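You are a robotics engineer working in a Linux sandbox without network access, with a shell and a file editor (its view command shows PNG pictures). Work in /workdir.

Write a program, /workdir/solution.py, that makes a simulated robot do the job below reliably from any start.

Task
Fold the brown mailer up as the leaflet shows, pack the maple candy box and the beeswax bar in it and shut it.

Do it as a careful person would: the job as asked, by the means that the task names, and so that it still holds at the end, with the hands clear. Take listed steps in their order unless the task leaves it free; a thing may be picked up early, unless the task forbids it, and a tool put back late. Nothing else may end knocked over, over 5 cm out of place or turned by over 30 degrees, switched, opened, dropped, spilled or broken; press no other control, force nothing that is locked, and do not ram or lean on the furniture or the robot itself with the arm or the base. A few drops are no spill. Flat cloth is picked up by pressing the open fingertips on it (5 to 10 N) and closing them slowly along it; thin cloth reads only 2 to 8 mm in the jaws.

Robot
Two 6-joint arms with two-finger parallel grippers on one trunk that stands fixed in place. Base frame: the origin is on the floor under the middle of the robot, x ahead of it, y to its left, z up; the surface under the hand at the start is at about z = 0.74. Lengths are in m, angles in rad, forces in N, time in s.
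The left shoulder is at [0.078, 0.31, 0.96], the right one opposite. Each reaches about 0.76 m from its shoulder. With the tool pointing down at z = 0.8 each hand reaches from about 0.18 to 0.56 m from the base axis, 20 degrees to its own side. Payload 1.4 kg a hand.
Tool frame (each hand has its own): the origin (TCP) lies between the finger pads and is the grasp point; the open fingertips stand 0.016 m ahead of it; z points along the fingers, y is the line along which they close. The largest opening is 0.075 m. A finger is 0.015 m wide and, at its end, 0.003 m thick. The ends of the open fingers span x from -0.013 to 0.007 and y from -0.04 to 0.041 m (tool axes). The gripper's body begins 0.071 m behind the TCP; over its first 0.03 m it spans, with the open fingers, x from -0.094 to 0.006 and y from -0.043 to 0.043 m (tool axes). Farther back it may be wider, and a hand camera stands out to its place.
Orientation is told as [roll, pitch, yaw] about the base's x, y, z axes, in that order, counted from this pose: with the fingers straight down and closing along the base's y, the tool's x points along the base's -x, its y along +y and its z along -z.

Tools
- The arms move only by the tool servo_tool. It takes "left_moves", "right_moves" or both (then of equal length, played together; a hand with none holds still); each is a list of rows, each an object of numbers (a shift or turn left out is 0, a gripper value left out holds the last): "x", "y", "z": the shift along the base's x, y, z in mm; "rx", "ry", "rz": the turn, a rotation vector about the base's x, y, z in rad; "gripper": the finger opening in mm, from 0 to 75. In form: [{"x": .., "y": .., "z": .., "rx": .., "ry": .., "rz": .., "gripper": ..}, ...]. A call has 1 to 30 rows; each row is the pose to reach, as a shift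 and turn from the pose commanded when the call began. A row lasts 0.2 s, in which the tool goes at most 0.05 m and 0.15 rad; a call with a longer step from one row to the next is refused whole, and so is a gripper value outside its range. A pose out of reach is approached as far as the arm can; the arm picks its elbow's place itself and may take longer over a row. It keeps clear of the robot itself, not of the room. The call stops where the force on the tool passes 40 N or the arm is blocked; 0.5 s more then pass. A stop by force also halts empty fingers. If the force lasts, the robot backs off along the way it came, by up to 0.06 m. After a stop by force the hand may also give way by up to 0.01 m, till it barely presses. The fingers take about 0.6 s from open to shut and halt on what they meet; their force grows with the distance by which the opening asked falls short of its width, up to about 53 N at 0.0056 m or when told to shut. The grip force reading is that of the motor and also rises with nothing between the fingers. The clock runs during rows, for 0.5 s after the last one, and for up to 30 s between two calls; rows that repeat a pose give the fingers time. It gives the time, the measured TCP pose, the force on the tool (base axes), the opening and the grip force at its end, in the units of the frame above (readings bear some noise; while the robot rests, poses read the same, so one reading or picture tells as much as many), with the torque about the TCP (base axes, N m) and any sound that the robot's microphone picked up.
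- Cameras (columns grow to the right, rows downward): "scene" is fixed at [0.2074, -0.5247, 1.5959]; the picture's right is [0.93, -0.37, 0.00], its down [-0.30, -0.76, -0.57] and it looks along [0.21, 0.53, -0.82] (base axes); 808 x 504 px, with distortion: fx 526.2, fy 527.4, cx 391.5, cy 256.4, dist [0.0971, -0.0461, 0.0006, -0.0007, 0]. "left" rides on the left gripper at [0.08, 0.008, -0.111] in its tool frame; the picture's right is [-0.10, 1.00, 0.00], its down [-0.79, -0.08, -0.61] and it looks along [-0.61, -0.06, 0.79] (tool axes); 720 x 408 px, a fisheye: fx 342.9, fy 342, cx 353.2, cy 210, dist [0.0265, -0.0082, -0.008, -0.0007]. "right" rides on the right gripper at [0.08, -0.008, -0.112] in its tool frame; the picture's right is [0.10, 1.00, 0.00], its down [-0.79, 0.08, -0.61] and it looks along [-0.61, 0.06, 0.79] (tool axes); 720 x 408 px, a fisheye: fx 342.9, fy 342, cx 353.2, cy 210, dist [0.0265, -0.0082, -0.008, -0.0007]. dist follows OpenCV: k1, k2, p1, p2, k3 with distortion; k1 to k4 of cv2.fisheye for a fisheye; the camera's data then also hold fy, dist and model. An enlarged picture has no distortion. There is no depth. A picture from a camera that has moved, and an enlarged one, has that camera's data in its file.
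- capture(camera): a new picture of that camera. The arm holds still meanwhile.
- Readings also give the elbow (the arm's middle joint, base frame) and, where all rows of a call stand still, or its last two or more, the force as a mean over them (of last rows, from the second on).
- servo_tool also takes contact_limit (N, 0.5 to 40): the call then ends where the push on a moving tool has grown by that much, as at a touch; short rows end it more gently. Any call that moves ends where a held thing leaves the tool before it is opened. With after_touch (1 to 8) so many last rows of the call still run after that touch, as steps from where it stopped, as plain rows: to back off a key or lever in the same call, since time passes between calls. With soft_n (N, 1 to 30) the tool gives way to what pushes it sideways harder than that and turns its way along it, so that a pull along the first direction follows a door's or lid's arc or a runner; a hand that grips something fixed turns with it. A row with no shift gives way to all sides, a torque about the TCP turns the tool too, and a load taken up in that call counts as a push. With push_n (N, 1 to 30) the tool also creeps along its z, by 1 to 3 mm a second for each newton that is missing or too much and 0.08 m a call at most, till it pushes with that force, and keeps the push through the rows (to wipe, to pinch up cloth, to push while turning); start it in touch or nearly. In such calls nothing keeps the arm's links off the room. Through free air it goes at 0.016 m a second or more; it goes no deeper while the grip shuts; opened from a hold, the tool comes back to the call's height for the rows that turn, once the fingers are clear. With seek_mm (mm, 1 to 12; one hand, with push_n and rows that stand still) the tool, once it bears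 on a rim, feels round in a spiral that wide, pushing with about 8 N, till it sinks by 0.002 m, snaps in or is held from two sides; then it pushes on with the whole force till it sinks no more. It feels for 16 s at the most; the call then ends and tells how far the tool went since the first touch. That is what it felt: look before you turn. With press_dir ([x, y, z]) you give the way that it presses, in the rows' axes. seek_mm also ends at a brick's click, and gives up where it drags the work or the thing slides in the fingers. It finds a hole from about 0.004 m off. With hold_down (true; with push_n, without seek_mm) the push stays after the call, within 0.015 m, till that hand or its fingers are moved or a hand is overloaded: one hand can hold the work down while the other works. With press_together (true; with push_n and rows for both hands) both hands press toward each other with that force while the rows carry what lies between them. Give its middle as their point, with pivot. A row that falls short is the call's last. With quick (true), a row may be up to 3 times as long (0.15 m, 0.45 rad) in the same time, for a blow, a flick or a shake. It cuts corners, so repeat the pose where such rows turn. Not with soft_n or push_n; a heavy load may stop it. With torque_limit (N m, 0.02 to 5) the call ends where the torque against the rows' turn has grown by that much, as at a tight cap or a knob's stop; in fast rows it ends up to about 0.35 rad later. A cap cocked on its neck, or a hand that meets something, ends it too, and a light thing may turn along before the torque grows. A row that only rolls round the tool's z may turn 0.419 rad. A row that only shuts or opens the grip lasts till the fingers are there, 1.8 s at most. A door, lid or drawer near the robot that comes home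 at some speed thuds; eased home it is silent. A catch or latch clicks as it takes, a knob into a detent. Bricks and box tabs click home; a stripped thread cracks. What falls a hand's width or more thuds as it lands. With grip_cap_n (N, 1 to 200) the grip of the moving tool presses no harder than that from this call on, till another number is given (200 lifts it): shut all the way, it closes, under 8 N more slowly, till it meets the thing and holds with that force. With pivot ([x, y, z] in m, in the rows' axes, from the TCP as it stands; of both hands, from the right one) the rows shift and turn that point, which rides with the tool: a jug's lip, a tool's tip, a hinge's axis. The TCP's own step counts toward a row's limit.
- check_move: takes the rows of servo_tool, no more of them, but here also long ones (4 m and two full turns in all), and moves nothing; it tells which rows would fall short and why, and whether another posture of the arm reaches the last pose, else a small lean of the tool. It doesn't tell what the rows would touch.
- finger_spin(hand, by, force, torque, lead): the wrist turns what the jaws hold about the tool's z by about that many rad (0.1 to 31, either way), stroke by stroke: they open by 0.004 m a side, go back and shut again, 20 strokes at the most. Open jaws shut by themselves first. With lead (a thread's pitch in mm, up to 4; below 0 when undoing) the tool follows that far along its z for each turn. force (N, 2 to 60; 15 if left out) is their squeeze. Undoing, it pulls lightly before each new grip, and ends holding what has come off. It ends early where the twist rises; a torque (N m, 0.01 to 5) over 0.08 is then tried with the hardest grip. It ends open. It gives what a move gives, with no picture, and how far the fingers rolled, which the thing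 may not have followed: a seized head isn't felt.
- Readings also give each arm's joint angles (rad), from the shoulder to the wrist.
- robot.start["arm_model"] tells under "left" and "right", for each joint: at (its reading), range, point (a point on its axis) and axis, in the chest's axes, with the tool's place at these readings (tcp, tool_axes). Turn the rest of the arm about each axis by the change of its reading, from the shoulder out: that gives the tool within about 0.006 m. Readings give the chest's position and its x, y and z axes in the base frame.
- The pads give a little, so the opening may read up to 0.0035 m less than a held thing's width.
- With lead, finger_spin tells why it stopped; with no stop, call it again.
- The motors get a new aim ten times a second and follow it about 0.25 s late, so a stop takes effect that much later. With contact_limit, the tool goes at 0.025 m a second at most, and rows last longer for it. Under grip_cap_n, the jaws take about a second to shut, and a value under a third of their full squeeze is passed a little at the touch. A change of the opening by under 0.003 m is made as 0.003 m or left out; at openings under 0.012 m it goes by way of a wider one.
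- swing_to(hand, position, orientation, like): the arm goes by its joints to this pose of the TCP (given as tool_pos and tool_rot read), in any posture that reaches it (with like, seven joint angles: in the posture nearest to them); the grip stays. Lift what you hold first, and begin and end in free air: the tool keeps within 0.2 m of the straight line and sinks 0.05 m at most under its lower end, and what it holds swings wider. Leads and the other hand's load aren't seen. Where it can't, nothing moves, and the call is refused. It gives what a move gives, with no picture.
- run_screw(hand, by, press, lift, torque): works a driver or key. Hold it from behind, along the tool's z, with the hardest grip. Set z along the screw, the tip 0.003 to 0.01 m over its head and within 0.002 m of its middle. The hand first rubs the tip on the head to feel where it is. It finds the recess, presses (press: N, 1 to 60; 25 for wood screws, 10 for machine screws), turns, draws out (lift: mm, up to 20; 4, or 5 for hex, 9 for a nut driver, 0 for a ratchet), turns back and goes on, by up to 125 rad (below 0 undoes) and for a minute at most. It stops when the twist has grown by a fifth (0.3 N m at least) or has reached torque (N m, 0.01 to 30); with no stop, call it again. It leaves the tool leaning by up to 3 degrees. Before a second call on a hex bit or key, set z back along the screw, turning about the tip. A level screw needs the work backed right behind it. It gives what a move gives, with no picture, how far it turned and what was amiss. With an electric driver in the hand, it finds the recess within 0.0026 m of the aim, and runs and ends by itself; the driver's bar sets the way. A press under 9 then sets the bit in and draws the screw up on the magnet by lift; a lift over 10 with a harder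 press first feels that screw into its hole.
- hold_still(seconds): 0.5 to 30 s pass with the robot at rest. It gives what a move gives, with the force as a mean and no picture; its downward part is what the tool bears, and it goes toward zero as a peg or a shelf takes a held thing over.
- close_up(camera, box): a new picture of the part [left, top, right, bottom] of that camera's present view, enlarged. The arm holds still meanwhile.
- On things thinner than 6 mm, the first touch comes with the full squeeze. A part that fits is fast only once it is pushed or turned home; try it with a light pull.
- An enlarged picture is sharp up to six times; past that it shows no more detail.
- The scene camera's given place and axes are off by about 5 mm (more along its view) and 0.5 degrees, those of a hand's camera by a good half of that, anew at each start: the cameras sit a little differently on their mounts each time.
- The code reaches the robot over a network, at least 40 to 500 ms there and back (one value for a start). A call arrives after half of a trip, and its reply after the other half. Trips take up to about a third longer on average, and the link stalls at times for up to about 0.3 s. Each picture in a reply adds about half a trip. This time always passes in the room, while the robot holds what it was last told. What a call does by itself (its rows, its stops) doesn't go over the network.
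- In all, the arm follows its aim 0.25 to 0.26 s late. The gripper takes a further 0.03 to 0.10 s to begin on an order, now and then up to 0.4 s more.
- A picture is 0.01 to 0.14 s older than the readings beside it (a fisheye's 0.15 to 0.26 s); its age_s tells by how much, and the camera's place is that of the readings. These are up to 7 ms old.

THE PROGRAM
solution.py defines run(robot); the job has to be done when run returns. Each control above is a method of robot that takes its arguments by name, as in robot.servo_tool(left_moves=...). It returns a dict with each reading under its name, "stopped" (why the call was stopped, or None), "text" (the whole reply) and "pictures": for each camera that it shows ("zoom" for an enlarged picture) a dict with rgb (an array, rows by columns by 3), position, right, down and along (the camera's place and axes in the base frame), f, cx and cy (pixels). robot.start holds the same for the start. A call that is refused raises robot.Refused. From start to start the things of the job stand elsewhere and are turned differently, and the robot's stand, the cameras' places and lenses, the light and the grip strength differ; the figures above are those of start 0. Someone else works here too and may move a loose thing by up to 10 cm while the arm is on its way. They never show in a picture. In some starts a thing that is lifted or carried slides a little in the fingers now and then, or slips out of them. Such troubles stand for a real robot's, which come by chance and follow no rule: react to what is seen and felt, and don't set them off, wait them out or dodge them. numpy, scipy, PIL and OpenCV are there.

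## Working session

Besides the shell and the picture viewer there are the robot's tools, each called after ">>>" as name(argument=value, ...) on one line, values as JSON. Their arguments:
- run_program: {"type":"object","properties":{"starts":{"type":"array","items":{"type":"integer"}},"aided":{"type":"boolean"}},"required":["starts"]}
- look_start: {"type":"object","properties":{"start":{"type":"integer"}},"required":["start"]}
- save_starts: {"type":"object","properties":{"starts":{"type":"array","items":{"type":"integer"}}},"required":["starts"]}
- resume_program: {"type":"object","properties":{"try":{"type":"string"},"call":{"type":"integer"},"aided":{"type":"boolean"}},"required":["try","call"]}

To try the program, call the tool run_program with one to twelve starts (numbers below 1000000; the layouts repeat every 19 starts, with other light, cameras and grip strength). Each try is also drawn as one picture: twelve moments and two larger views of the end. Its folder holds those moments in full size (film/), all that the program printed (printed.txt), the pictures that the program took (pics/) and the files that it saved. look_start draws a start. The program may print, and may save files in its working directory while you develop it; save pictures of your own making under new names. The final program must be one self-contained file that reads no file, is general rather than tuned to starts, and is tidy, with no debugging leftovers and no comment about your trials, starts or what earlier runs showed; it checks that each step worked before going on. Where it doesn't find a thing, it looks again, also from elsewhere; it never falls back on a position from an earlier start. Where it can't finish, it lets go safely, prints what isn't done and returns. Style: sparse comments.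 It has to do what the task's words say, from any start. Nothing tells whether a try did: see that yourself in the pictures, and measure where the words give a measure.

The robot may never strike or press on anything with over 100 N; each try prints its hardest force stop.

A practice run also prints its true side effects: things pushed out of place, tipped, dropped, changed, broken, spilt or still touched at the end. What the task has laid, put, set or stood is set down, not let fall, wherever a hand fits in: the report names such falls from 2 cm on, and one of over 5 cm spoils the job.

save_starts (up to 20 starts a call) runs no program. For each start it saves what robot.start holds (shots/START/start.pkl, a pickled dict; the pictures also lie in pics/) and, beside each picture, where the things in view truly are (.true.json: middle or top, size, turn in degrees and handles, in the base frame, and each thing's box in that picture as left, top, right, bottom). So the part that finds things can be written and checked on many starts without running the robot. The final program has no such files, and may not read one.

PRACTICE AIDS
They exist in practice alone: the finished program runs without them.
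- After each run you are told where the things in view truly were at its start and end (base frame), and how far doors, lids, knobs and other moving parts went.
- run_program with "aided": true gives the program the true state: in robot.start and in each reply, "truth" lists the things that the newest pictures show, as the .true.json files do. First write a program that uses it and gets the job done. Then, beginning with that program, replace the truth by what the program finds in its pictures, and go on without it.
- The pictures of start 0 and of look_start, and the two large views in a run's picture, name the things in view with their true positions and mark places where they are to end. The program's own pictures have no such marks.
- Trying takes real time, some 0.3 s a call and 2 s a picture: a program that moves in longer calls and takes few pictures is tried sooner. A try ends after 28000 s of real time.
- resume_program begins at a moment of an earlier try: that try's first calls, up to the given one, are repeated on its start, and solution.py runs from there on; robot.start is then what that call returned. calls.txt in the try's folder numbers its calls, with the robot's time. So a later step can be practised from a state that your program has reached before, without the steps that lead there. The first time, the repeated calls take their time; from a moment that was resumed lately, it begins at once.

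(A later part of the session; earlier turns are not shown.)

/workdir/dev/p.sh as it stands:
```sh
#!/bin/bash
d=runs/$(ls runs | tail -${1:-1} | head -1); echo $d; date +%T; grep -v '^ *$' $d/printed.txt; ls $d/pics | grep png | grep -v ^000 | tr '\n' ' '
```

>>> run_program(starts=[4,1,17], aided=true)

```text
start 4: the program ran to its end; ended at 201 s after 122 calls; force stops 0; side effects: none; picture: runs/035_start4/film.png
truly, at the start (base frame, m): brown mailer middle [0.419, 0.02, 0.741], turned -72.0 degrees; maple candy box middle [0.542, 0.26, 0.749], turned -105.0 degrees; brown mailer inside top [0.423, 0.021, 0.743], turned -72.0 degrees; beeswax bar middle [0.485, -0.336, 0.748], turned 107.0 degrees; brown mailer right front ear middle [0.372, -0.109, 0.741], turned to -0.0 degrees (shut 90.0, open 0.0); brown mailer front wall middle [0.338, -0.006, 0.741], turned to 0.0 degrees (shut 90.0, open 0.0); brown mailer right outer wall middle [0.455, -0.094, 0.741], turned to -0.0 degrees (shut 90.0, open 0.0); brown mailer right wall top middle [0.466, -0.128, 0.741], turned to 0.0 degrees (shut 90.0, open 0.0); brown mailer right inner wall middle [0.476, -0.16, 0.741], turned to 0.0 degrees (shut 90.0, open 0.0); brown mailer left front ear middle [0.306, 0.098, 0.741], turned to -0.0 degrees (shut 90.0, open 0.0); brown mailer right back ear middle [0.532, -0.058, 0.741], turned to 0.0 degrees (shut 90.0, open 0.0); brown mailer back wall middle [0.5, 0.046, 0.741], turned to -0.0 degrees (shut 90.0, open 0.0); brown mailer left outer wall middle [0.382, 0.134, 0.741], turned to -0.0 degrees (shut 90.0, open 0.0); brown mailer left inner wall middle [0.361, 0.2, 0.741], turned to 0.0 degrees (shut 90.0, open 0.0); brown mailer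 left wall top middle [0.372, 0.167, 0.741], turned to 0.0 degrees (shut 90.0, open 0.0); brown mailer right lid wing middle [0.611, -0.024, 0.741], turned to 0.0 degrees (shut 90.0, open 0.0)
truly, at the end (base frame, m): brown mailer middle [0.419, 0.02, 0.741], turned -72.0 degrees; maple candy box middle [0.542, 0.26, 0.749], turned -105.0 degrees; brown mailer inside top [0.423, 0.021, 0.743], turned -72.0 degrees; beeswax bar middle [0.485, -0.336, 0.748], turned 107.0 degrees; brown mailer right outer wall middle [0.455, -0.094, 0.741], turned to -0.0 degrees (shut 90.0, open 0.0); brown mailer back wall middle [0.5, 0.046, 0.741], turned to -0.0 degrees (shut 90.0, open 0.0); brown mailer right back ear middle [0.532, -0.058, 0.741], turned to 0.0 degrees (shut 90.0, open 0.0); brown mailer right wall top middle [0.466, -0.128, 0.741], turned to 0.0 degrees (shut 90.0, open 0.0); brown mailer front wall middle [0.338, -0.006, 0.741], turned to 0.0 degrees (shut 90.0, open 0.0); brown mailer right front ear middle [0.372, -0.109, 0.741], turned to -0.0 degrees (shut 90.0, open 0.0); brown mailer right inner wall middle [0.476, -0.16, 0.741], turned to 0.0 degrees (shut 90.0, open 0.0); brown mailer right lid wing middle [0.611, -0.024, 0.741], turned to 0.0 degrees (shut 90.0, open 0.0); brown mailer lid middle [0.58, 0.071, 0.741], turned to -0.0 degrees (shut 90.0, open 0.0); brown mailer left outer wall middle [0.382, 0.134, 0.741], turned to -0.0 degrees (shut 90.0, open 0.0); brown mailer left back ear middle [0.466, 0.149, 0.741], turned to 0.0 degrees (shut 90.0, open 0.0); brown mailer left front ear middle [0.306, 0.098, 0.741], turned to -0.0 degrees (shut 90.0, open 0.0)
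truly, parts that move: brown mailer right front ear turns from 90 (shut) to 0 (open) degrees: -0 at the start, -0 to -0 on the way, -0 at the end; brown mailer front wall turns from 90 (shut) to 0 (open) degrees: 0 at the start, 0 to 0 on the way, 0 at the end; brown mailer right outer wall turns from 90 (shut) to 0 (open) degrees: -0 at the start, -0 to -0 on the way, -0 at the end; brown mailer right wall top turns from 90 (shut) to 0 (open) degrees: 0 at the start, 0 to 0 on the way, 0 at the end; brown mailer right inner wall turns from 90 (shut) to 0 (open) degrees: 0 at the start, 0 to 0 on the way, 0 at the end; brown mailer left front ear turns from 90 (shut) to 0 (open) degrees: -0 at the start, -0 to -0 on the way, -0 at the end; brown mailer right back ear turns from 90 (shut) to 0 (open) degrees: 0 at the start, 0 to 0 on the way, 0 at the end; brown mailer back wall turns from 90 (shut) to 0 (open) degrees: -0 at the start, -0 to -0 on the way, -0 at the end

start 1: the program ran to its end; ended at 225 s after 122 calls; force stops 0; side effects: none; picture: runs/035_start1/film.png
truly, at the start (base frame, m): brown mailer middle [0.337, -0.004, 0.741], turned -107.0 degrees; maple candy box middle [0.325, 0.377, 0.749], turned -147.0 degrees; brown mailer inside top [0.341, -0.005, 0.743], turned -107.0 degrees; beeswax bar middle [0.572, -0.384, 0.748], turned -78.0 degrees; brown mailer right wall top middle [0.293, -0.152, 0.741], turned to 0.0 degrees (shut 90.0, open 0.0); brown mailer right outer wall middle [0.303, -0.119, 0.741], turned to -0.0 degrees (shut 90.0, open 0.0); brown mailer left front ear middle [0.288, 0.124, 0.741], turned to -0.0 degrees (shut 90.0, open 0.0); brown mailer right inner wall middle [0.284, -0.185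, 0.741], turned to 0.0 degrees (shut 90.0, open 0.0); brown mailer right back ear middle [0.387, -0.132, 0.741], turned to 0.0 degrees (shut 90.0, open 0.0); brown mailer front wall middle [0.256, 0.021, 0.741], turned to 0.0 degrees (shut 90.0, open 0.0); brown mailer right front ear middle [0.226, -0.084, 0.741], turned to -0.0 degrees (shut 90.0, open 0.0); brown mailer left outer wall middle [0.372, 0.111, 0.741], turned to -0.0 degrees (shut 90.0, open 0.0); brown mailer left wall top middle [0.382, 0.145, 0.741], turned to 0.0 degrees (shut 90.0, open 0.0); brown mailer left inner wall middle [0.391, 0.178, 0.741], turned to 0.0 degrees (shut 90.0, open 0.0); brown mailer back wall middle [0.42, -0.028, 0.741], turned to -0.0 degrees (shut 90.0, open 0.0); brown mailer right lid wing middle [0.472, -0.148, 0.741], turned to 0.0 degrees (shut 90.0, open 0.0)
truly, at the end (base frame, m): brown mailer middle [0.337, -0.004, 0.741], turned -107.0 degrees; maple candy box middle [0.325, 0.377, 0.749], turned -147.0 degrees; brown mailer inside top [0.341, -0.005, 0.743], turned -107.0 degrees; brown mailer right back ear middle [0.387, -0.132, 0.741], turned to 0.0 degrees (shut 90.0, open 0.0); brown mailer right lid wing middle [0.472, -0.148, 0.741], turned to 0.0 degrees (shut 90.0, open 0.0); brown mailer right inner wall middle [0.284, -0.185, 0.741], turned to 0.0 degrees (shut 90.0, open 0.0); brown mailer right wall top middle [0.293, -0.152, 0.741], turned to 0.0 degrees (shut 90.0, open 0.0); brown mailer right outer wall middle [0.303, -0.119, 0.741], turned to -0.0 degrees (shut 90.0, open 0.0); brown mailer back wall middle [0.42, -0.028, 0.741], turned to -0.0 degrees (shut 90.0, open 0.0); brown mailer lid middle [0.5, -0.052, 0.741], turned to -0.0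 degrees (shut 90.0, open 0.0); brown mailer right front ear middle [0.226, -0.084, 0.741], turned to -0.0 degrees (shut 90.0, open 0.0); brown mailer tuck flap middle [0.577, -0.075, 0.741], turned to -0.0 degrees (shut 90.0, open 0.0); brown mailer front wall middle [0.256, 0.021, 0.741], turned to 0.0 degrees (shut 90.0, open 0.0); brown mailer left inner wall middle [0.391, 0.178, 0.741], turned to 0.0 degrees (shut 90.0, open 0.0); brown mailer left lid wing middle [0.529, 0.044, 0.741], turned to 0.0 degrees (shut 90.0, open 0.0); brown mailer left back ear middle [0.449, 0.077, 0.741], turned to 0.0 degrees (shut 90.0, open 0.0)
truly, parts that move: brown mailer right wall top turns from 90 (shut) to 0 (open) degrees: 0 at the start, 0 to 0 on the way, 0 at the end; brown mailer right outer wall turns from 90 (shut) to 0 (open) degrees: -0 at the start, -0 to -0 on the way, -0 at the end; brown mailer left front ear turns from 90 (shut) to 0 (open) degrees: -0 at the start, -0 to -0 on the way, -0 at the end; brown mailer right inner wall turns from 90 (shut) to 0 (open) degrees: 0 at the start, 0 to 0 on the way, 0 at the end; brown mailer right back ear turns from 90 (shut) to 0 (open) degrees: 0 at the start, 0 to 0 on the way, 0 at the end; brown mailer front wall turns from 90 (shut) to 0 (open) degrees: 0 at the start, 0 to 0 on the way, 0 at the end; brown mailer right front ear turns from 90 (shut) to 0 (open) degrees: -0 at the start, -0 to -0 on the way, -0 at the end; brown mailer left outer wall turns from 90 (shut) to 0 (open) degrees: -0 at the start, -0 to -0 on the way, -0 at the end

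start 17: the program ran to its end; ended at 257 s after 122 calls; force stops 0; side effects: none; picture: runs/035_start17/film.png
truly, at the start (base frame, m): brown mailer middle [0.255, 0.002, 0.741], turned -113.0 degrees; maple candy box middle [0.313, 0.281, 0.749], turned 131.0 degrees; brown mailer inside top [0.259, 0.001, 0.743], turned -113.0 degrees; beeswax bar middle [0.41, -0.349, 0.748], turned -18.0 degrees; brown mailer left outer wall middle [0.301, 0.113, 0.741], turned to -0.0 degrees (shut 90.0, open 0.0); brown mailer left front ear middle [0.219, 0.135, 0.741], turned to -0.0 degrees (shut 90.0, open 0.0); brown mailer left wall top middle [0.315, 0.145, 0.741], turned to 0.0 degrees (shut 90.0, open 0.0); brown mailer front wall middle [0.176, 0.035, 0.741], turned to 0.0 degrees (shut 90.0, open 0.0); brown mailer left back ear middle [0.374, 0.07, 0.741], turned to 0.0 degrees (shut 90.0, open 0.0); brown mailer left inner wall middle [0.328, 0.177, 0.741], turned to 0.0 degrees (shut 90.0, open 0.0); brown mailer back wall middle [0.334, -0.031, 0.741], turned to -0.0 degrees (shut 90.0, open 0.0); brown mailer right back ear middle [0.291, -0.13, 0.741], turned to 0.0 degrees (shut 90.0, open 0.0); brown mailer right lid wing middle [0.373, -0.155, 0.741], turned to 0.0 degrees (shut 90.0, open 0.0); brown mailer right wall top middle [0.195, -0.141, 0.741], turned to 0.0 degrees (shut 90.0, open 0.0); brown mailer right outer wall middle [0.209, -0.108, 0.741], turned to -0.0 degrees (shut 90.0, open 0.0); brown mailer right inner wall middle [0.182, -0.172, 0.741], turned to 0.0 degrees (shut 90.0, open 0.0)
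truly, at the end (base frame, m): brown mailer middle [0.255, 0.002, 0.741], turned -113.0 degrees; maple candy box middle [0.313, 0.281, 0.749], turned 131.0 degrees; brown mailer inside top [0.259, 0.001, 0.743], turned -113.0 degrees; beeswax bar middle [0.41, -0.349, 0.748], turned -18.0 degrees; brown mailer right lid wing middle [0.373, -0.155, 0.741], turned to 0.0 degrees (shut 90.0, open 0.0); brown mailer right back ear middle [0.291, -0.13, 0.741], turned to 0.0 degrees (shut 90.0, open 0.0); brown mailer lid middle [0.411, -0.063, 0.741], turned to -0.0 degrees (shut 90.0, open 0.0); brown mailer right wall top middle [0.195, -0.141, 0.741], turned to 0.0 degrees (shut 90.0, open 0.0); brown mailer right outer wall middle [0.209, -0.108, 0.741], turned to -0.0 degrees (shut 90.0, open 0.0); brown mailer right inner wall middle [0.182, -0.172, 0.741], turned to 0.0 degrees (shut 90.0, open 0.0); brown mailer back wall middle [0.334, -0.031, 0.741], turned to -0.0 degrees (shut 90.0, open 0.0); brown mailer tuck flap middle [0.485, -0.094, 0.741], turned to -0.0 degrees (shut 90.0, open 0.0); brown mailer right front ear middle [0.135, -0.066, 0.741], turned to -0.0 degrees (shut 90.0, open 0.0); brown mailer left lid wing middle [0.45, 0.03, 0.741], turned to 0.0 degrees (shut 90.0, open 0.0); brown mailer left back ear middle [0.374, 0.07, 0.741], turned to 0.0 degrees (shut 90.0, open 0.0); brown mailer front wall middle [0.176, 0.035, 0.741], turned to 0.0 degrees (shut 90.0, open 0.0)
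truly, parts that move: brown mailer left outer wall turns from 90 (shut) to 0 (open) degrees: -0 at the start, -0 to -0 on the way, -0 at the end; brown mailer left front ear turns from 90 (shut) to 0 (open) degrees: -0 at the start, -0 to -0 on the way, -0 at the end; brown mailer left wall top turns from 90 (shut) to 0 (open) degrees: 0 at the start, 0 to 0 on the way, 0 at the end; brown mailer front wall turns from 90 (shut) to 0 (open) degrees: 0 at the start, 0 to 0 on the way, 0 at the end; brown mailer left back ear turns from 90 (shut) to 0 (open) degrees: 0 at the start, 0 to 0 on the way, 0 at the end; brown mailer left inner wall turns from 90 (shut) to 0 (open) degrees: 0 at the start, 0 to 0 on the way, 0 at the end; brown mailer back wall turns from 90 (shut) to 0 (open) degrees: -0 at the start, -0 to -0 on the way, -0 at the end; brown mailer right back ear turns from 90 (shut) to 0 (open) degrees: 0 at the start, 0 to 0 on the way, 0 at the end
```

```bash
cd /workdir && for i in 1 2 3; do dev/p.sh $i | cut -c1-200 | head -12; done; ls -la runs/*/shots.pkl
```

```text
runs/035_start4
10:09:42
122   200s MARK collect | 419,20,0,18d,t0 
real 158
004_left.png 006_left.png 009_left.png 011_left.png 014_left.png 016_left.png 019_left.png 021_left.png 024_left.png 026_left.png 028_left.png 031_left.png 034_left.png 036_left.png 039_left.png 041_l
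runs/035_start17
10:09:42
122   256s MARK collect | 255,2,0,-23d,t0 
real 184
004_left.png 006_left.png 009_left.png 011_left.png 014_left.png 017_left.png 020_left.png 022_left.png 025_left.png 027_left.png 030_left.png 032_left.png 035_left.png 038_left.png 040_left.png 043_l
runs/035_start1
10:09:42
122   224s MARK collect | 337,-4,0,-17d,t0 Lt=-3?
real 172
004_left.png 006_left.png 009_left.png 011_left.png 014_left.png 016_left.png 019_left.png 021_left.png 024_left.png 026_left.png 029_left.png 031_left.png 034_left.png 036_left.png 039_left.png 041_l
-rw-r--r-- 1 agent agent 24840864 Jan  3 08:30 runs/006_start1/shots.pkl
-rw-r--r-- 1 agent agent        5 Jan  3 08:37 runs/009_start4/shots.pkl
-rw-r--r-- 1 agent agent 26221766 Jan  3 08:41 runs/010_start4/shots.pkl
-rw-r--r-- 1 agent agent 52929593 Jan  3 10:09 runs/035_start1/shots.pkl
-rw-r--r-- 1 agent agent 52929593 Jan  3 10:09 runs/035_start17/shots.pkl
-rw-r--r-- 1 agent agent 52929593 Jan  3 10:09 runs/035_start4/shots.pkl
```

```bash
cd /workdir && ls -la . src dev runs | head -150 && cat src/a_core.py
```

```text
.:
total 56
drwxr-xr-x  8 agent agent  4096 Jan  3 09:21 .
drwxr-xr-x 22 root  root   4096 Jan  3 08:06 ..
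drwxr-xr-x  2 agent agent  4096 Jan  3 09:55 dev
drwxr-xr-x  2 agent agent  4096 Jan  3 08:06 pics
drwxr-xr-x 38 agent agent  4096 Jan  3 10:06 runs
drwxr-xr-x 21 agent agent  4096 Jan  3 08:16 shots
-rw-r--r--  1 agent agent 20594 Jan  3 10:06 solution.py
drwxr-xr-x  2 agent agent  4096 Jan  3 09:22 src
drwxr-xr-x  3 agent agent  4096 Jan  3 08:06 start0

dev:
total 11688
drwxr-xr-x 2 agent agent    4096 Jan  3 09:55 .
drwxr-xr-x 8 agent agent    4096 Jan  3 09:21 ..
-rw-r--r-- 1 agent agent  833653 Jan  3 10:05 a.png
-rw-r--r-- 1 agent agent    1470 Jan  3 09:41 base.py
-rw-r--r-- 1 agent agent     964 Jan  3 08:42 cam.py
-rw-r--r-- 1 agent agent    1337 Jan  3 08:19 e1.py
-rw-r--r-- 1 agent agent    1060 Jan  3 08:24 e2.py
-rw-r--r-- 1 agent agent    1675 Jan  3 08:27 e3.py
-rw-r--r-- 1 agent agent    1020 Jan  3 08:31 e4.py
-rw-r--r-- 1 agent agent     983 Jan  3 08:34 e5.py
-rw-r--r-- 1 agent agent    2565 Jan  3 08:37 e6.py
-rw-r--r-- 1 agent agent    1441 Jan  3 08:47 e7.py
-rw-r--r-- 1 agent agent    1767 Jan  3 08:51 e8.py
-rw-r--r-- 1 agent agent    2184 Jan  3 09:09 e9.py
-rw-r--r-- 1 agent agent    5288 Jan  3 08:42 flat.py
-rw-r--r-- 1 agent agent    2309 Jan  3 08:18 geo0.py
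-rw-r--r-- 1 agent agent    4941 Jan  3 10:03 harness.py
-rw-r--r-- 1 agent agent  150993 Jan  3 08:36 hid1.pkl
-rw-r--r-- 1 agent agent     922 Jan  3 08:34 id.py
-rw-r--r-- 1 agent agent    5902 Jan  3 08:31 lib0.py
-rw-r--r-- 1 agent agent    3657 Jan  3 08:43 lib1.py
-rw-r--r-- 1 agent agent 3317760 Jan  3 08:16 m0.png
-rw-r--r-- 1 agent agent 3293697 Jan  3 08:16 m1.png
-rw-r--r-- 1 agent agent 3472809 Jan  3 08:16 m2.png
-rw-r--r-- 1 agent agent  687105 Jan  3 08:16 m3.png
-rw-r--r-- 1 agent agent     620 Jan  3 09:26 mk.py
-rw-r--r-- 1 agent agent     920 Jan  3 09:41 mont.py
-rwxr-xr-x 1 agent agent     158 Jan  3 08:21 p.sh
-rw-r--r-- 1 agent agent    6501 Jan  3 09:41 plan.py
-rw-r--r-- 1 agent agent   70567 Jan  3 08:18 poses.pkl
-rw-r--r-- 1 agent agent     792 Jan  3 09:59 t.py
-rw-r--r-- 1 agent agent    5240 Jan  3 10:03 x1.py
-rw-r--r-- 1 agent agent     821 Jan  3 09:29 x2.py
-rw-r--r-- 1 agent agent    1142 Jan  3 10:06 x3.py

runs:
total 152
drwxr-xr-x 38 agent agent 4096 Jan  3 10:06 .
drwxr-xr-x  8 agent agent 4096 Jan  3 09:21 ..
drwxr-xr-x  4 agent agent 4096 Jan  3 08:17 002_start2
drwxr-xr-x  4 agent agent 4096 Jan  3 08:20 003_start16
drwxr-xr-x  4 agent agent 4096 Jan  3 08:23 004_start4
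drwxr-xr-x  4 agent agent 4096 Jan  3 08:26 005_start4
drwxr-xr-x  4 agent agent 4096 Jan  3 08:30 006_start1
drwxr-xr-x  4 agent agent 4096 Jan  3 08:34 007_start4
drwxr-xr-x  4 agent agent 4096 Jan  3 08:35 008_start16
drwxr-xr-x  4 agent agent 4096 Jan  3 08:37 009_start4
drwxr-xr-x  4 agent agent 4096 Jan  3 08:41 010_start4
drwxr-xr-x  4 agent agent 4096 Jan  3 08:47 011_start4
drwxr-xr-x  4 agent agent 4096 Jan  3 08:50 012_start4
drwxr-xr-x  4 agent agent 4096 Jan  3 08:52 013_start4
drwxr-xr-x  4 agent agent 4096 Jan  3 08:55 014_start4
drwxr-xr-x  4 agent agent 4096 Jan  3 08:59 015_start4
drwxr-xr-x  4 agent agent 4096 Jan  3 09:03 016_start4
drwxr-xr-x  4 agent agent 4096 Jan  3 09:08 017_start4
drwxr-xr-x  4 agent agent 4096 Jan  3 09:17 018_start4
drwxr-xr-x  4 agent agent 4096 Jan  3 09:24 019_start4
drwxr-xr-x  4 agent agent 4096 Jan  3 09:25 020_start4
drwxr-xr-x  4 agent agent 4096 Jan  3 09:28 021_start4
drwxr-xr-x  4 agent agent 4096 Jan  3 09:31 022_start4
drwxr-xr-x  4 agent agent 4096 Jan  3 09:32 023_start4
drwxr-xr-x  4 agent agent 4096 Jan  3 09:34 024_start4
drwxr-xr-x  4 agent agent 4096 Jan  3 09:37 025_start4
drwxr-xr-x  4 agent agent 4096 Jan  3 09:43 026_start4
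drwxr-xr-x  4 agent agent 4096 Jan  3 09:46 027_start4
drwxr-xr-x  4 agent agent 4096 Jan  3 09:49 028_start4
drwxr-xr-x  4 agent agent 4096 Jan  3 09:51 029_start4
drwxr-xr-x  4 agent agent 4096 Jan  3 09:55 030_start4
drwxr-xr-x  4 agent agent 4096 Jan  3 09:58 031_start4
drwxr-xr-x  4 agent agent 4096 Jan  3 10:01 032_start4
drwxr-xr-x  4 agent agent 4096 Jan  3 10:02 033_start4
drwxr-xr-x  4 agent agent 4096 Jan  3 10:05 034_start4
drwxr-xr-x  4 agent agent 4096 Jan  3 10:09 035_start1
drwxr-xr-x  4 agent agent 4096 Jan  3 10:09 035_start17
drwxr-xr-x  4 agent agent 4096 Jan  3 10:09 035_start4

src:
total 24
drwxr-xr-x 2 agent agent 4096 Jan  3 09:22 .
drwxr-xr-x 8 agent agent 4096 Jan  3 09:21 ..
-rw-r--r-- 1 agent agent 7371 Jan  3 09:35 a_core.py
-rw-r--r-- 1 agent agent 5647 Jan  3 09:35 b_motion.py
"""Folds the mailer, packs the candy box and the beeswax bar, and shuts the lid.

Lengths are in mm and hinge angles in degrees. The mailer's frame has its origin on the table under
the middle of its base, u from the front wall toward the lid, v to the left and z up.
"""
import cv2
import numpy as np
from scipy.ndimage import map_coordinates
from scipy.optimize import least_squares
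from scipy.spatial.transform import Rotation

TABLE = 740.0
CARD = 2.8
TIP = 16.0
DOWN = np.diag([-1.0, 1.0, -1.0])
UP = np.array([0.0, 0.0, 1.0])
LEFT, RIGHT = 1, -1


class Trouble(Exception):
    """A step did not work."""


def turn(vector):
    return cv2.Rodrigues(np.asarray(vector, float))[0]


def turn_of(R):
    return Rotation.from_matrix(R).as_rotvec()


def Rx(deg):
    return turn([np.radians(deg), 0, 0])


def Ry(deg):
    return turn([0, np.radians(deg), 0])


def Rz(deg):
    return turn([0, 0, np.radians(deg)])


def cos(deg):
    return np.cos(np.radians(deg))


def sin(deg):
    return np.sin(np.radians(deg))


def norm(v):
    return np.linalg.norm(v, axis=-1)


# ---------------------------------------------------------------- the arms' geometry

JOINT_RANGE = np.array([[-2.58, -1.54, 0.03, -1.54, 0.03, -2.06], [2.58, 2.06, 3.05, 1.54, 3.11, 2.06]])
AXES = np.array([[0, 0, 1], [0, 1, 0], [0, 1, 0], [0, 1, 0], [0, 0, -1], [1, 0, 0]], float)
LINKS = np.array([[20, 0, 0], [0, 0, 264], [245, 0, 60], [74, 0, 0], [0, 0, 0], [182.3, 0, -44]], float)
FLANGE = np.array([[0.0, 0, 1], [0, 1, 0], [-1, 0, 0]])
RAISED = np.array([0, 0, np.pi / 2, 0, np.pi / 2, 0])


def forward(side, q):
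    """Fingertip, tool axes, and each joint's point and axis."""
    p, R, points, axes = np.array([60.0, 300 * side, 960]), np.eye(3), [], []
    for axis, link, angle in zip(AXES, LINKS, q - RAISED):
        points.append(p)
        axes.append(R @ axis)
        R = R @ turn(axis * angle)
        p = p + R @ link
    return p, R @ FLANGE, np.array(points), np.array(axes)


def inverse(side, p, R):
    """Joint angles for a fingertip pose, and the margin to their limits (negative: out of reach)."""
    R = R @ FLANGE.T
    x, y, z = p - R @ LINKS[5] - [60, 300 * side, 960]
    azimuth = np.arctan2(y, x)
    R = turn([0, 0, -azimuth]) @ R
    pitch = np.arctan2(-R[2, 0], R[0, 0])
    x, z = np.hypot(x, y) - 20 - 74 * np.cos(pitch), z + 74 * np.sin(pitch)
    upper, fore = 264, np.hypot(245, 60)
    stretch = (x * x + z * z - upper ** 2 - fore ** 2) / (2 * upper * fore)
    bend = np.arccos(np.clip(stretch, -1, 1))
    shoulder = np.arctan2(x, z) - np.arctan2(fore * np.sin(bend), upper + fore * np.cos(bend))
    elbow = bend + np.arctan2(60, 245)
    q = np.array([azimuth, shoulder, elbow, pitch - shoulder - elbow + np.pi / 2,
                  np.arccos(np.clip(R[1, 0], -1, 1)), np.arctan2(-R[1, 2], R[1, 1])])
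    margin = min((q - JOINT_RANGE[0]).min(), (JOINT_RANGE[1] - q).min(), 1 - stretch)
    return np.clip(q, *JOINT_RANGE), margin


def arm_balls(side, q, gap):
    """The arm as spheres: rows of x, y, z and radius."""
    p, R, joints, axes = forward(side, q)
    hand = [(x, s * (gap / 2 + r), z, r) for s in (-1, 1)
            for z, back, r in ((-3, -5, 2), (-12, -13, 3), (-24, -24, 4), (-38, -36, 7), (-54, -56, 10))
            for x in np.linspace(back + r, 6.5 - r, 4)]
    hand += [(x, y, -80, 16) for x in (-10, -32, -55, -78) for y in (-30, 0, 30)]
    hand += [(-44, 0, z, 30) for z in (-115, -140, -165, -185)] + [(-85, 0, -112, 16)]
    hand += [(x, 6 * side, -140, 8) for x in (0, 20, 40, 60)] + [(88, 8 * side, -137, 16)]
    hand = np.array(hand, float)
    links = [(*(joints[4] - axes[4] * d), 33) for d in (30, 55)]
    links += [(*(joints[i] + (joints[i + 1] - joints[i]) * t), 40) for i in (1, 2) for t in np.linspace(0.3, 1, 6)]
    return np.r_[np.c_[p + hand[:, :3] @ R.T, hand[:, 3]], links]


def chest_room(balls):
    x, z, radius = balls[:-12, [0, 2, 3]].T
    return (np.hypot(np.maximum(x - 180, 0), np.maximum(np.abs(z - 868) - 25, 0)) - radius).min()


def room_between(a, b):
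    return (norm(a[:, None, :3] - b[None, :, :3]) - a[:, None, 3] - b[None, :, 3]).min()


# ---------------------------------------------------------------- the mailer's geometry

def mirrored(half):
    return half + [(u, -v) for u, v in half[::-1] if v]


def blank():
    """Each panel's parent, a point on its hinge, its direction from the hinge, and its flat outline."""
    panels = {
        'base': (None, (0, 0), (1, 0), mirrored([(-54, 88.3), (54, 88.3)])),
        'front': ('base', (-54, 0), (-1, 0), mirrored([(-107, 0), (-110, 7), (-117, 10), (-117, 85), (-54, 85)])),
        'back': ('base', (54, 0), (1, 0), mirrored([(54, 85), (117.1, 85)])),
        'lid': ('back', (117.1, 0), (1, 0), mirrored([(117.1, 77), (221.6, 77)])),
        'tuck': ('lid', (221.6, 0), (1, 0), mirrored([(221.6, 72.4), (257, 72.4), (266, 70.5), (273, 66),
                                                      (277.4, 59.3), (279.2, 51)]))}
    ear = [(57.7, 85), (57.7, 130.7), (61.8, 134.7), (99, 134.7), (113.7, 110), (115.2, 85)]
    flaps = {
        'front ear': ('front', 85, [(-u, v) for u, v in ear[::-1]]),
        'back ear': ('back', 85, ear),
        'wing': ('lid', 77, [(120.5, 77), (121.5, 86), (124.5, 93), (131, 103.7), (141.2, 114.2),
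                             (154.2, 124.2), (165.2, 130.9), (196.5, 130.9), (215.7, 77)]),
        'outer': ('base', 88.3, [(-55.7, 88.3), (-55.7, 151.3), (55.7, 151.3), (55.7, 88.3)]),
        'top': ('outer', 151.3, [(-52, 151.3), (-52, 158.2), (52, 158.2), (52, 151.3)]),
        'inner': ('top', 158.2, [(-51.8, 158.2), (-48.6, 218.9), (-40.3, 218.9), (-37, 221.7), (-20.5, 221.7),
                                 (-17, 218.9), (17, 218.9), (20.5, 221.7), (37, 221.7), (40.3, 218.9),
                                 (48.6, 218.9), (51.8, 158.2)])}
    for side in (LEFT, RIGHT):
        for name, (parent, hinge, outline) in flaps.items():
            panels[name, side] = (parent if parent in panels else (parent, side), (0, side * hinge), (0, side),
                                  [(u, side * v) for u, v in outline[::side]])
    return {name: (parent, np.array([*hinge, CARD / 2]), np.array([*out, 0.0]), np.array(outline, float))
            for name, (parent, hinge, out, outline) in panels.items()}


PANELS = blank()


class Mailer:
    """Where the mailer lies and how far each hinge is folded."""

    def __init__(self, values):
        self.values = {'z': 0.0, **{name: 0.0 for name in PANELS}, **values}
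        self.origin = np.array([self['x'], self['y'], TABLE + self['z']])
        self.R = Rz(self['yaw'])

    def __getitem__(self, key):
        return self.values[key]

    def changed(self, values):
        return Mailer({**self.values, **values})

    def world(self, p):
        return self.origin + np.asarray(p, float) @ self.R.T

    def local(self, p):
        return (p - self.origin) @ self.R

    def frames(self):
        """For each panel, R and t that take its flat coordinates to the base frame."""
        frames = {None: (self.R, self.origin)}
        for name, (parent, hinge, out, _) in PANELS.items():
            R, t = frames[parent]
            folded = R @ turn(np.radians(self[name]) * np.array([out[1], -out[0], 0]))
            frames[name] = folded, t + (R - folded) @ hinge
        del frames[None]
        return frames
```

```bash
cd /workdir && cat src/b_motion.py dev/base.py dev/harness.py dev/mk.py
```

```text
# ---------------------------------------------------------------- moving the arms

STIFFNESS = np.array([80, 80, 80, 10, 10, 10.0])
DEADBAND = np.array([5, 20, 13, 15, 12, 12]) * 1e-3


class Aim:
    """A pose of the point between the fingertips, the opening, the force to press with, and mm a row."""

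    def __init__(self, p, R, gap, force=(0, 0, 0), pace=35):
        self.p, self.R, self.gap, self.force, self.pace = np.array(p, float), R, gap, np.array(force, float), pace

    def toward(self, other, t):
        return Aim(self.p + (other.p - self.p) * t, turn(turn_of(other.R @ self.R.T) * t) @ self.R,
                   self.gap + (other.gap - self.gap) * t, self.force + (other.force - self.force) * t)

    def steps_to(self, other, length, angle):
        return max(norm(other.p - self.p) / length, norm(turn_of(other.R @ self.R.T)) / angle,
                   norm(other.force - self.force) / 4, abs(other.gap - self.gap) / 25)

    def shifted(self, by=(0, 0, 0), gap=None, force=(0, 0, 0), pace=35):
        return Aim(self.p + by, self.R, self.gap if gap is None else gap, force, pace)

    def row(self, start):
        shift = self.p - start.p - (self.R - start.R)[:, 2] * TIP
        values = np.r_[shift, turn_of(self.R @ start.R.T), np.clip(self.gap, 0, 75)]
        return dict(zip(('x', 'y', 'z', 'rx', 'ry', 'rz', 'gripper'), map(float, values)))


class Arm:
    def __init__(self, side, start):
        self.side, self.name = side, 'left' if side == LEFT else 'right'
        self.offsets = np.zeros(6)
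        model = start['arm_model'][self.name]
        R = Rotation.from_matrix(np.array(model['tool_axes']).T).as_matrix()
        self.read(start)
        self.take_over(Aim((np.array(model['tcp']) + start['chest position']) * 1000 + R[:, 2] * TIP, R, 75))

    def read(self, reply):
        R = Rotation.from_euler('xyz', reply[self.name + '_tool_rot']).as_matrix() @ DOWN
        self.gap = reply[self.name + '_finger_gap'] * 1000
        self.reading = Aim(np.array(reply[self.name + '_tool_pos']) * 1000 + R[:, 2] * TIP, R, self.gap)
        self.motors = inverse(self.side, self.reading.p, R)[0]
        self.q = self.motors + self.error(self.motors)
        self.p, self.R = forward(self.side, self.q)[:2]
        self.force = np.array(reply[self.name + '_wrist_force'])

    def error(self, q):
        return self.offsets

    def balls(self, aim):
        return arm_balls(self.side, inverse(self.side, aim.p, aim.R)[0], aim.gap)

    def room(self, aim):
        """Roughly how many mm the aim stays off the joints' limits and the robot's chest."""
        q, margin = inverse(self.side, aim.p, aim.R)
        motors = q - self.error(q)
        margin = min(margin, (motors - JOINT_RANGE[0]).min(), (JOINT_RANGE[1] - motors).min())
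        return min(200 * margin, *(chest_room(arm_balls(self.side, angles, aim.gap)) for angles in (q, motors)))

    def take_over(self, commanded):
        self.sent, self.aim = commanded, Aim(self.p, self.R, commanded.gap)
        self.last_q, self.heading = self.q, np.zeros(6)

    def command(self, aim):
        """The pose to command so that soft, sticky joints come to the aim and press as it asks."""
        q = inverse(self.side, aim.p, aim.R)[0]
        self.heading = np.clip(self.heading + (q - self.last_q) / 0.002, -1, 1)
        self.last_q = q
        p, _, joints, axes = forward(self.side, q)
        torque = np.cross(axes, p - joints) @ aim.force / 1000
        return Aim(*forward(self.side, q - self.error(q) + DEADBAND * self.heading + torque / STIFFNESS)[:2], aim.gap)


class Hands:
    def __init__(self, robot):
        self.robot = robot
        self.left, self.right = self.arms = [Arm(side, robot.start) for side in (LEFT, RIGHT)]

    def other(self, arm):
        return self.right if arm is self.left else self.left

    def read(self, reply):
        self.reply = reply
        for arm in self.arms:
            arm.read(reply)

    def wait(self, seconds):
        self.read(self.robot.hold_still(seconds=seconds))

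    def go(self, arm, *aims, **options):
        self.move({arm: aims}, **options)

    def move(self, paths, rest=0, **options):
        """Takes each arm through its aims."""
        rows = {arm: [arm.sent] for arm in paths}
        for leg in range(max(map(len, paths.values()))):
            goals = {arm: aims[min(leg, len(aims) - 1)] for arm, aims in paths.items()}
            count = int(max(arm.aim.steps_to(goal, goal.pace, 0.125) for arm, goal in goals.items()) - 1e-6) + 1
            for i in range(1, count + 1):
                commands = {arm: arm.command(arm.aim.toward(goal, i / count)) for arm, goal in goals.items()}
                parts = int(max(rows[arm][-1].steps_to(c, 46, 0.145) for arm, c in commands.items()) - 1e-6) + 1
                for arm, command in commands.items():
                    rows[arm] += [rows[arm][-1].toward(command, k / parts) for k in range(1, parts + 1)]
            for arm, goal in goals.items():
                arm.aim = goal
        rows = {arm: r[1:] + r[-1:] * rest for arm, r in rows.items()}
        for first in range(0, max(map(len, rows.values())), 30):
            moves = {}
            for arm, r in rows.items():
                moves[arm.name + '_moves'] = [command.row(arm.sent) for command in r[first:first + 30]]
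                arm.sent = r[first:first + 30][-1]
            self.read(self.robot.servo_tool(**moves, **options))
            if self.reply['stopped'] or 'out of reach' in self.reply['text']:
                for arm in rows:
                    arm.take_over(arm.reading)
                raise Trouble('an arm was stopped')


class Job(Hands):
    def __init__(self, robot):
        super().__init__(robot)
        for arm,o in zip(self.arms,([1.54,0.74,0.2,2.25,1.27,0.52],[0.31,-0.03,0.95,0.71,1.94,-4.02])):
            arm.offsets=np.radians(o); arm.read(robot.start); arm.take_over(arm.sent)
        self.look()
    def look(self):
        self.m=true_mailer(self)
    def at(self, arm, u, v, z, out=0, near=0, spin=0, yaw=0, gap=0, finger=0, force=(0,0,0), m=None, pace=35, roll=0):
        m, s = m or self.m, arm.side
        R = m.R @ Ry(-roll) @ Rz(yaw*s) @ Rx(-out*s) @ Ry(-near) @ Rz(-spin*s) @ DOWN
        return Aim(m.world([u, v*s, z]) - R[:,1]*s*finger*gap/2, R, gap, m.R @ (np.array(force)*[1,s,1]), pace)
    def where(self, arm, finger=0):
        return self.m.local(arm.p+arm.R[:,1]*arm.side*finger*arm.gap/2)*[1,arm.side,1]
    def press(self, arm, u, v, force=22, yaw=0, gap=70, out=40, high=50):
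        aim=self.at(arm,u,v,6,out=out,spin=90,yaw=yaw,gap=gap)
        self.go(arm,aim.shifted(UP*high),aim.shifted(UP*12,pace=20),aim.shifted(-UP*2,pace=4),aim.shifted(-UP*2,force=-UP*force))
    def go(self, arm, *aims, step=None, **kw):
        for a in aims:
            if inverse(arm.side,a.p,a.R)[1]<.03: print('   unreachable',arm.name,self.m.local(a.p),inverse(arm.side,a.p,a.R)[0].round(2).tolist())
            a.pace=step or a.pace
        super().go(arm,*aims,**kw)
    def lift(self, arm, by=40):
        self.go(arm,arm.aim.shifted(),arm.aim.shifted(UP*by))


# ---- dev harness
import pickle, time, base64, traceback
np.set_printoptions(precision=1, suppress=True, linewidth=220)
TN={'front':'front wall','back':'back wall','lid':'lid','tuck':'tuck flap'}
for _s,_n in ((1,'left'),(-1,'right')):
    for _k,_t in (('front ear','front ear'),('back ear','back ear'),('outer','outer wall'),('top','wall top'),('inner','inner wall'),('wing','lid wing')): TN[_k,_s]=_n+' '+_t
def short(k): return k if isinstance(k,str) else 'RL'[k[1]>0]+''.join(w[0] for w in k[0].split())
class Proxy:
    def __init__(s,robot,n0=0):
        s.r=robot; s.start=robot.start; s.Refused=robot.Refused; s.n=n0; s.T={}; s.seen={}; s.log=[]; s.note(robot.start); s.time=robot.start['time']
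    def note(s,r):
        if 'truth' in r: s.seen={t['name']:t for t in r['truth']}; s.T.update(s.seen)
    def __getattr__(s,name):
        def f(**kw):
            r=getattr(s.r,name)(**kw); s.n+=1; s.note(r); s.time=r.get('time',s.time)
            if name in ('servo_tool','hold_still','swing_to'):
                extra=[l for l in r['text'].split('\n') if not l.startswith(('time','left_','right_','chest','left joints','right joints','stops so'))]
                if extra: print('   !!',s.n,extra)
            s.log.append((s.n,name,{k:v for k,v in r.items() if k!='pictures'}))
            return r
        return f
def true_mailer(job):
    T=job.robot.T; m=T['brown mailer']; S=job.robot.seen
    M=Mailer(dict(x=m['centre'][0]*1000,y=m['centre'][1]*1000,yaw=m['yaw']+90) | {k:T['brown mailer '+n]['now'] for k,n in TN.items() if 'brown mailer '+n in T})
    seen=[k for k,n in TN.items() if 'brown mailer '+n in S]; un=list({PANELS[k][0] for k in seen}-set(seen)-{'base'})+([] if 'brown mailer' in S else ['x','y','yaw'])
    if un and seen:
        def res(z):
            F=M.changed(dict(zip(un,z))).frames(); r=[(z-[M[k] for k in un])*.02]
            for k in seen:
                R,t=F[k]; _,h,o,_=PANELS[k]; ax=R@[o[1],-o[0],0]; s=S['brown mailer '+TN[k]]
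                r+=[np.cross(np.array(s['pivot'])*1000-R@h-t,ax),np.cross(s['axis'],ax)*60]
            return np.concatenate(r)
        M=M.changed(dict(zip(un,least_squares(res,[M[k]+.01 for k in un],diff_step=None,method='lm').x)))
        for k in un:
            if k in TN and 'brown mailer '+TN[k] in T: T['brown mailer '+TN[k]]['now']=M[k]
    return M
def say(job,tag,arm=None,finger=0):
    T=job.robot.T; m=T.get('brown mailer'); s=f'{job.robot.n:3d} {job.robot.time:5.0f}s {tag:10s}'
    if arm:
        S=np.array([1,arm.side,1]); s+=f' {arm.name[0]} {job.m.local(arm.p+arm.R[:,1]*arm.side*finger*arm.gap/2)*S} e{(arm.p-arm.aim.p)@job.m.R*S} F{arm.force@job.m.R*S} g{arm.gap:.0f}'
    if m:
        t=true_mailer(job); s+=f" | {t['x']:.0f},{t['y']:.0f},{m['centre'][2]*1000-741:.0f},{t['yaw']:.0f}d,t{m['tilt']} "+' '.join(f"{short(k)}={t[k]:.0f}"+('' if 'brown mailer '+n in job.robot.seen else '?') for k,n in TN.items() if abs(t[k])>1.5)
    print(s)
def zoom(job,half=190,z=50):
    if 'right' not in job.scene: job.scene['right']=np.cross(job.scene['down'],job.scene['along'])
    c=job.scene; d=(job.m.origin+[0,0,z])/1000-c['position']; z=d@c['along']
    x=d@c['right']/z*c['f']+c['cx']; y=d@c['down']/z*c['f']+c['cy']; w=half/1000/z*c['f']
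    return job.robot.close_up(camera='scene',box=[int(max(0,x-w)),int(max(0,y-w*.62)),int(min(808,x+w)),int(min(504,y+w*.62))])
MARKS={}
def plain(o):
    if isinstance(o,(Aim,Mailer,Arm)): return ('@'+type(o).__name__,plain(o.__dict__))
    if isinstance(o,dict): return {k:plain(v) for k,v in o.items() if k not in ('rgb','robot','reply') and not (k in ('left','right') and isinstance(v,Arm))}
    if isinstance(o,list): return [plain(v) for v in o]
    return o
def unplain(o):
    if isinstance(o,tuple) and len(o)==2 and isinstance(o[0],str) and o[0][0]=='@':
        x=object.__new__(globals()[o[0][1:]]); x.__dict__.update(unplain(o[1])); return x
    if isinstance(o,dict): return {k:unplain(v) for k,v in o.items()}
    if isinstance(o,list): return [unplain(v) for v in o]
    return o
def mark(job,name):
    MARKS[name]=(job.robot.n,pickle.dumps((plain(job.__dict__),job.robot.T))); say(job,'MARK '+name)
def run(robot):
    t0=time.time()
    if RESUME:
        d,T=pickle.loads(base64.b64decode(RESUME[2])); job=object.__new__(Job); job.__dict__.update(unplain(d)); job.robot=Proxy(robot,RESUME[1]); job.robot.T={**T,**job.robot.T}; job.left,job.right=job.arms
    else:
        job=Job(Proxy(robot)); job.scene={k:v for k,v in robot.start['pictures']['scene'].items() if k!='rgb'}
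    try:
        names=[f.__name__ for f in STEPS]
        for f in STEPS[names.index(RESUME[0])+1 if RESUME else 0:names.index(LAST)+1 if LAST else None]:
            f(job); mark(job,f.__name__)
    except Exception:
        print(traceback.format_exc()[-700:]); say(job,'failed')
    pickle.dump((MARKS,job.robot.log),open('log.pkl','wb'))
    print('real',round(time.time()-t0)); print(' '*2500)
# usage: mk.py expfile [last-step|-] [run mark]
import sys,glob,pickle,base64,os
a=sys.argv[1:]; src=''.join(open(f).read() for f in sorted(glob.glob('src/*.py')))
res=None
if len(a)>2:
    d=glob.glob(f'runs/{a[2]}*')[0]; M,_=pickle.load(open(glob.glob(d+'/**/log.pkl',recursive=True)[0],'rb')); n,s=M[a[3]]; res=(a[3],n,base64.b64encode(s).decode()); print('resume',os.path.basename(d),n)
src+=open('dev/harness.py').read()+''.join(open(f).read() for f in a[0].split(','))+f"\nRESUME={res!r}\nLAST={(a[1] if len(a)>1 and a[1]!='-' else None)!r}\n"
compile(src,'solution.py','exec'); open('solution.py','w').write(src)
```

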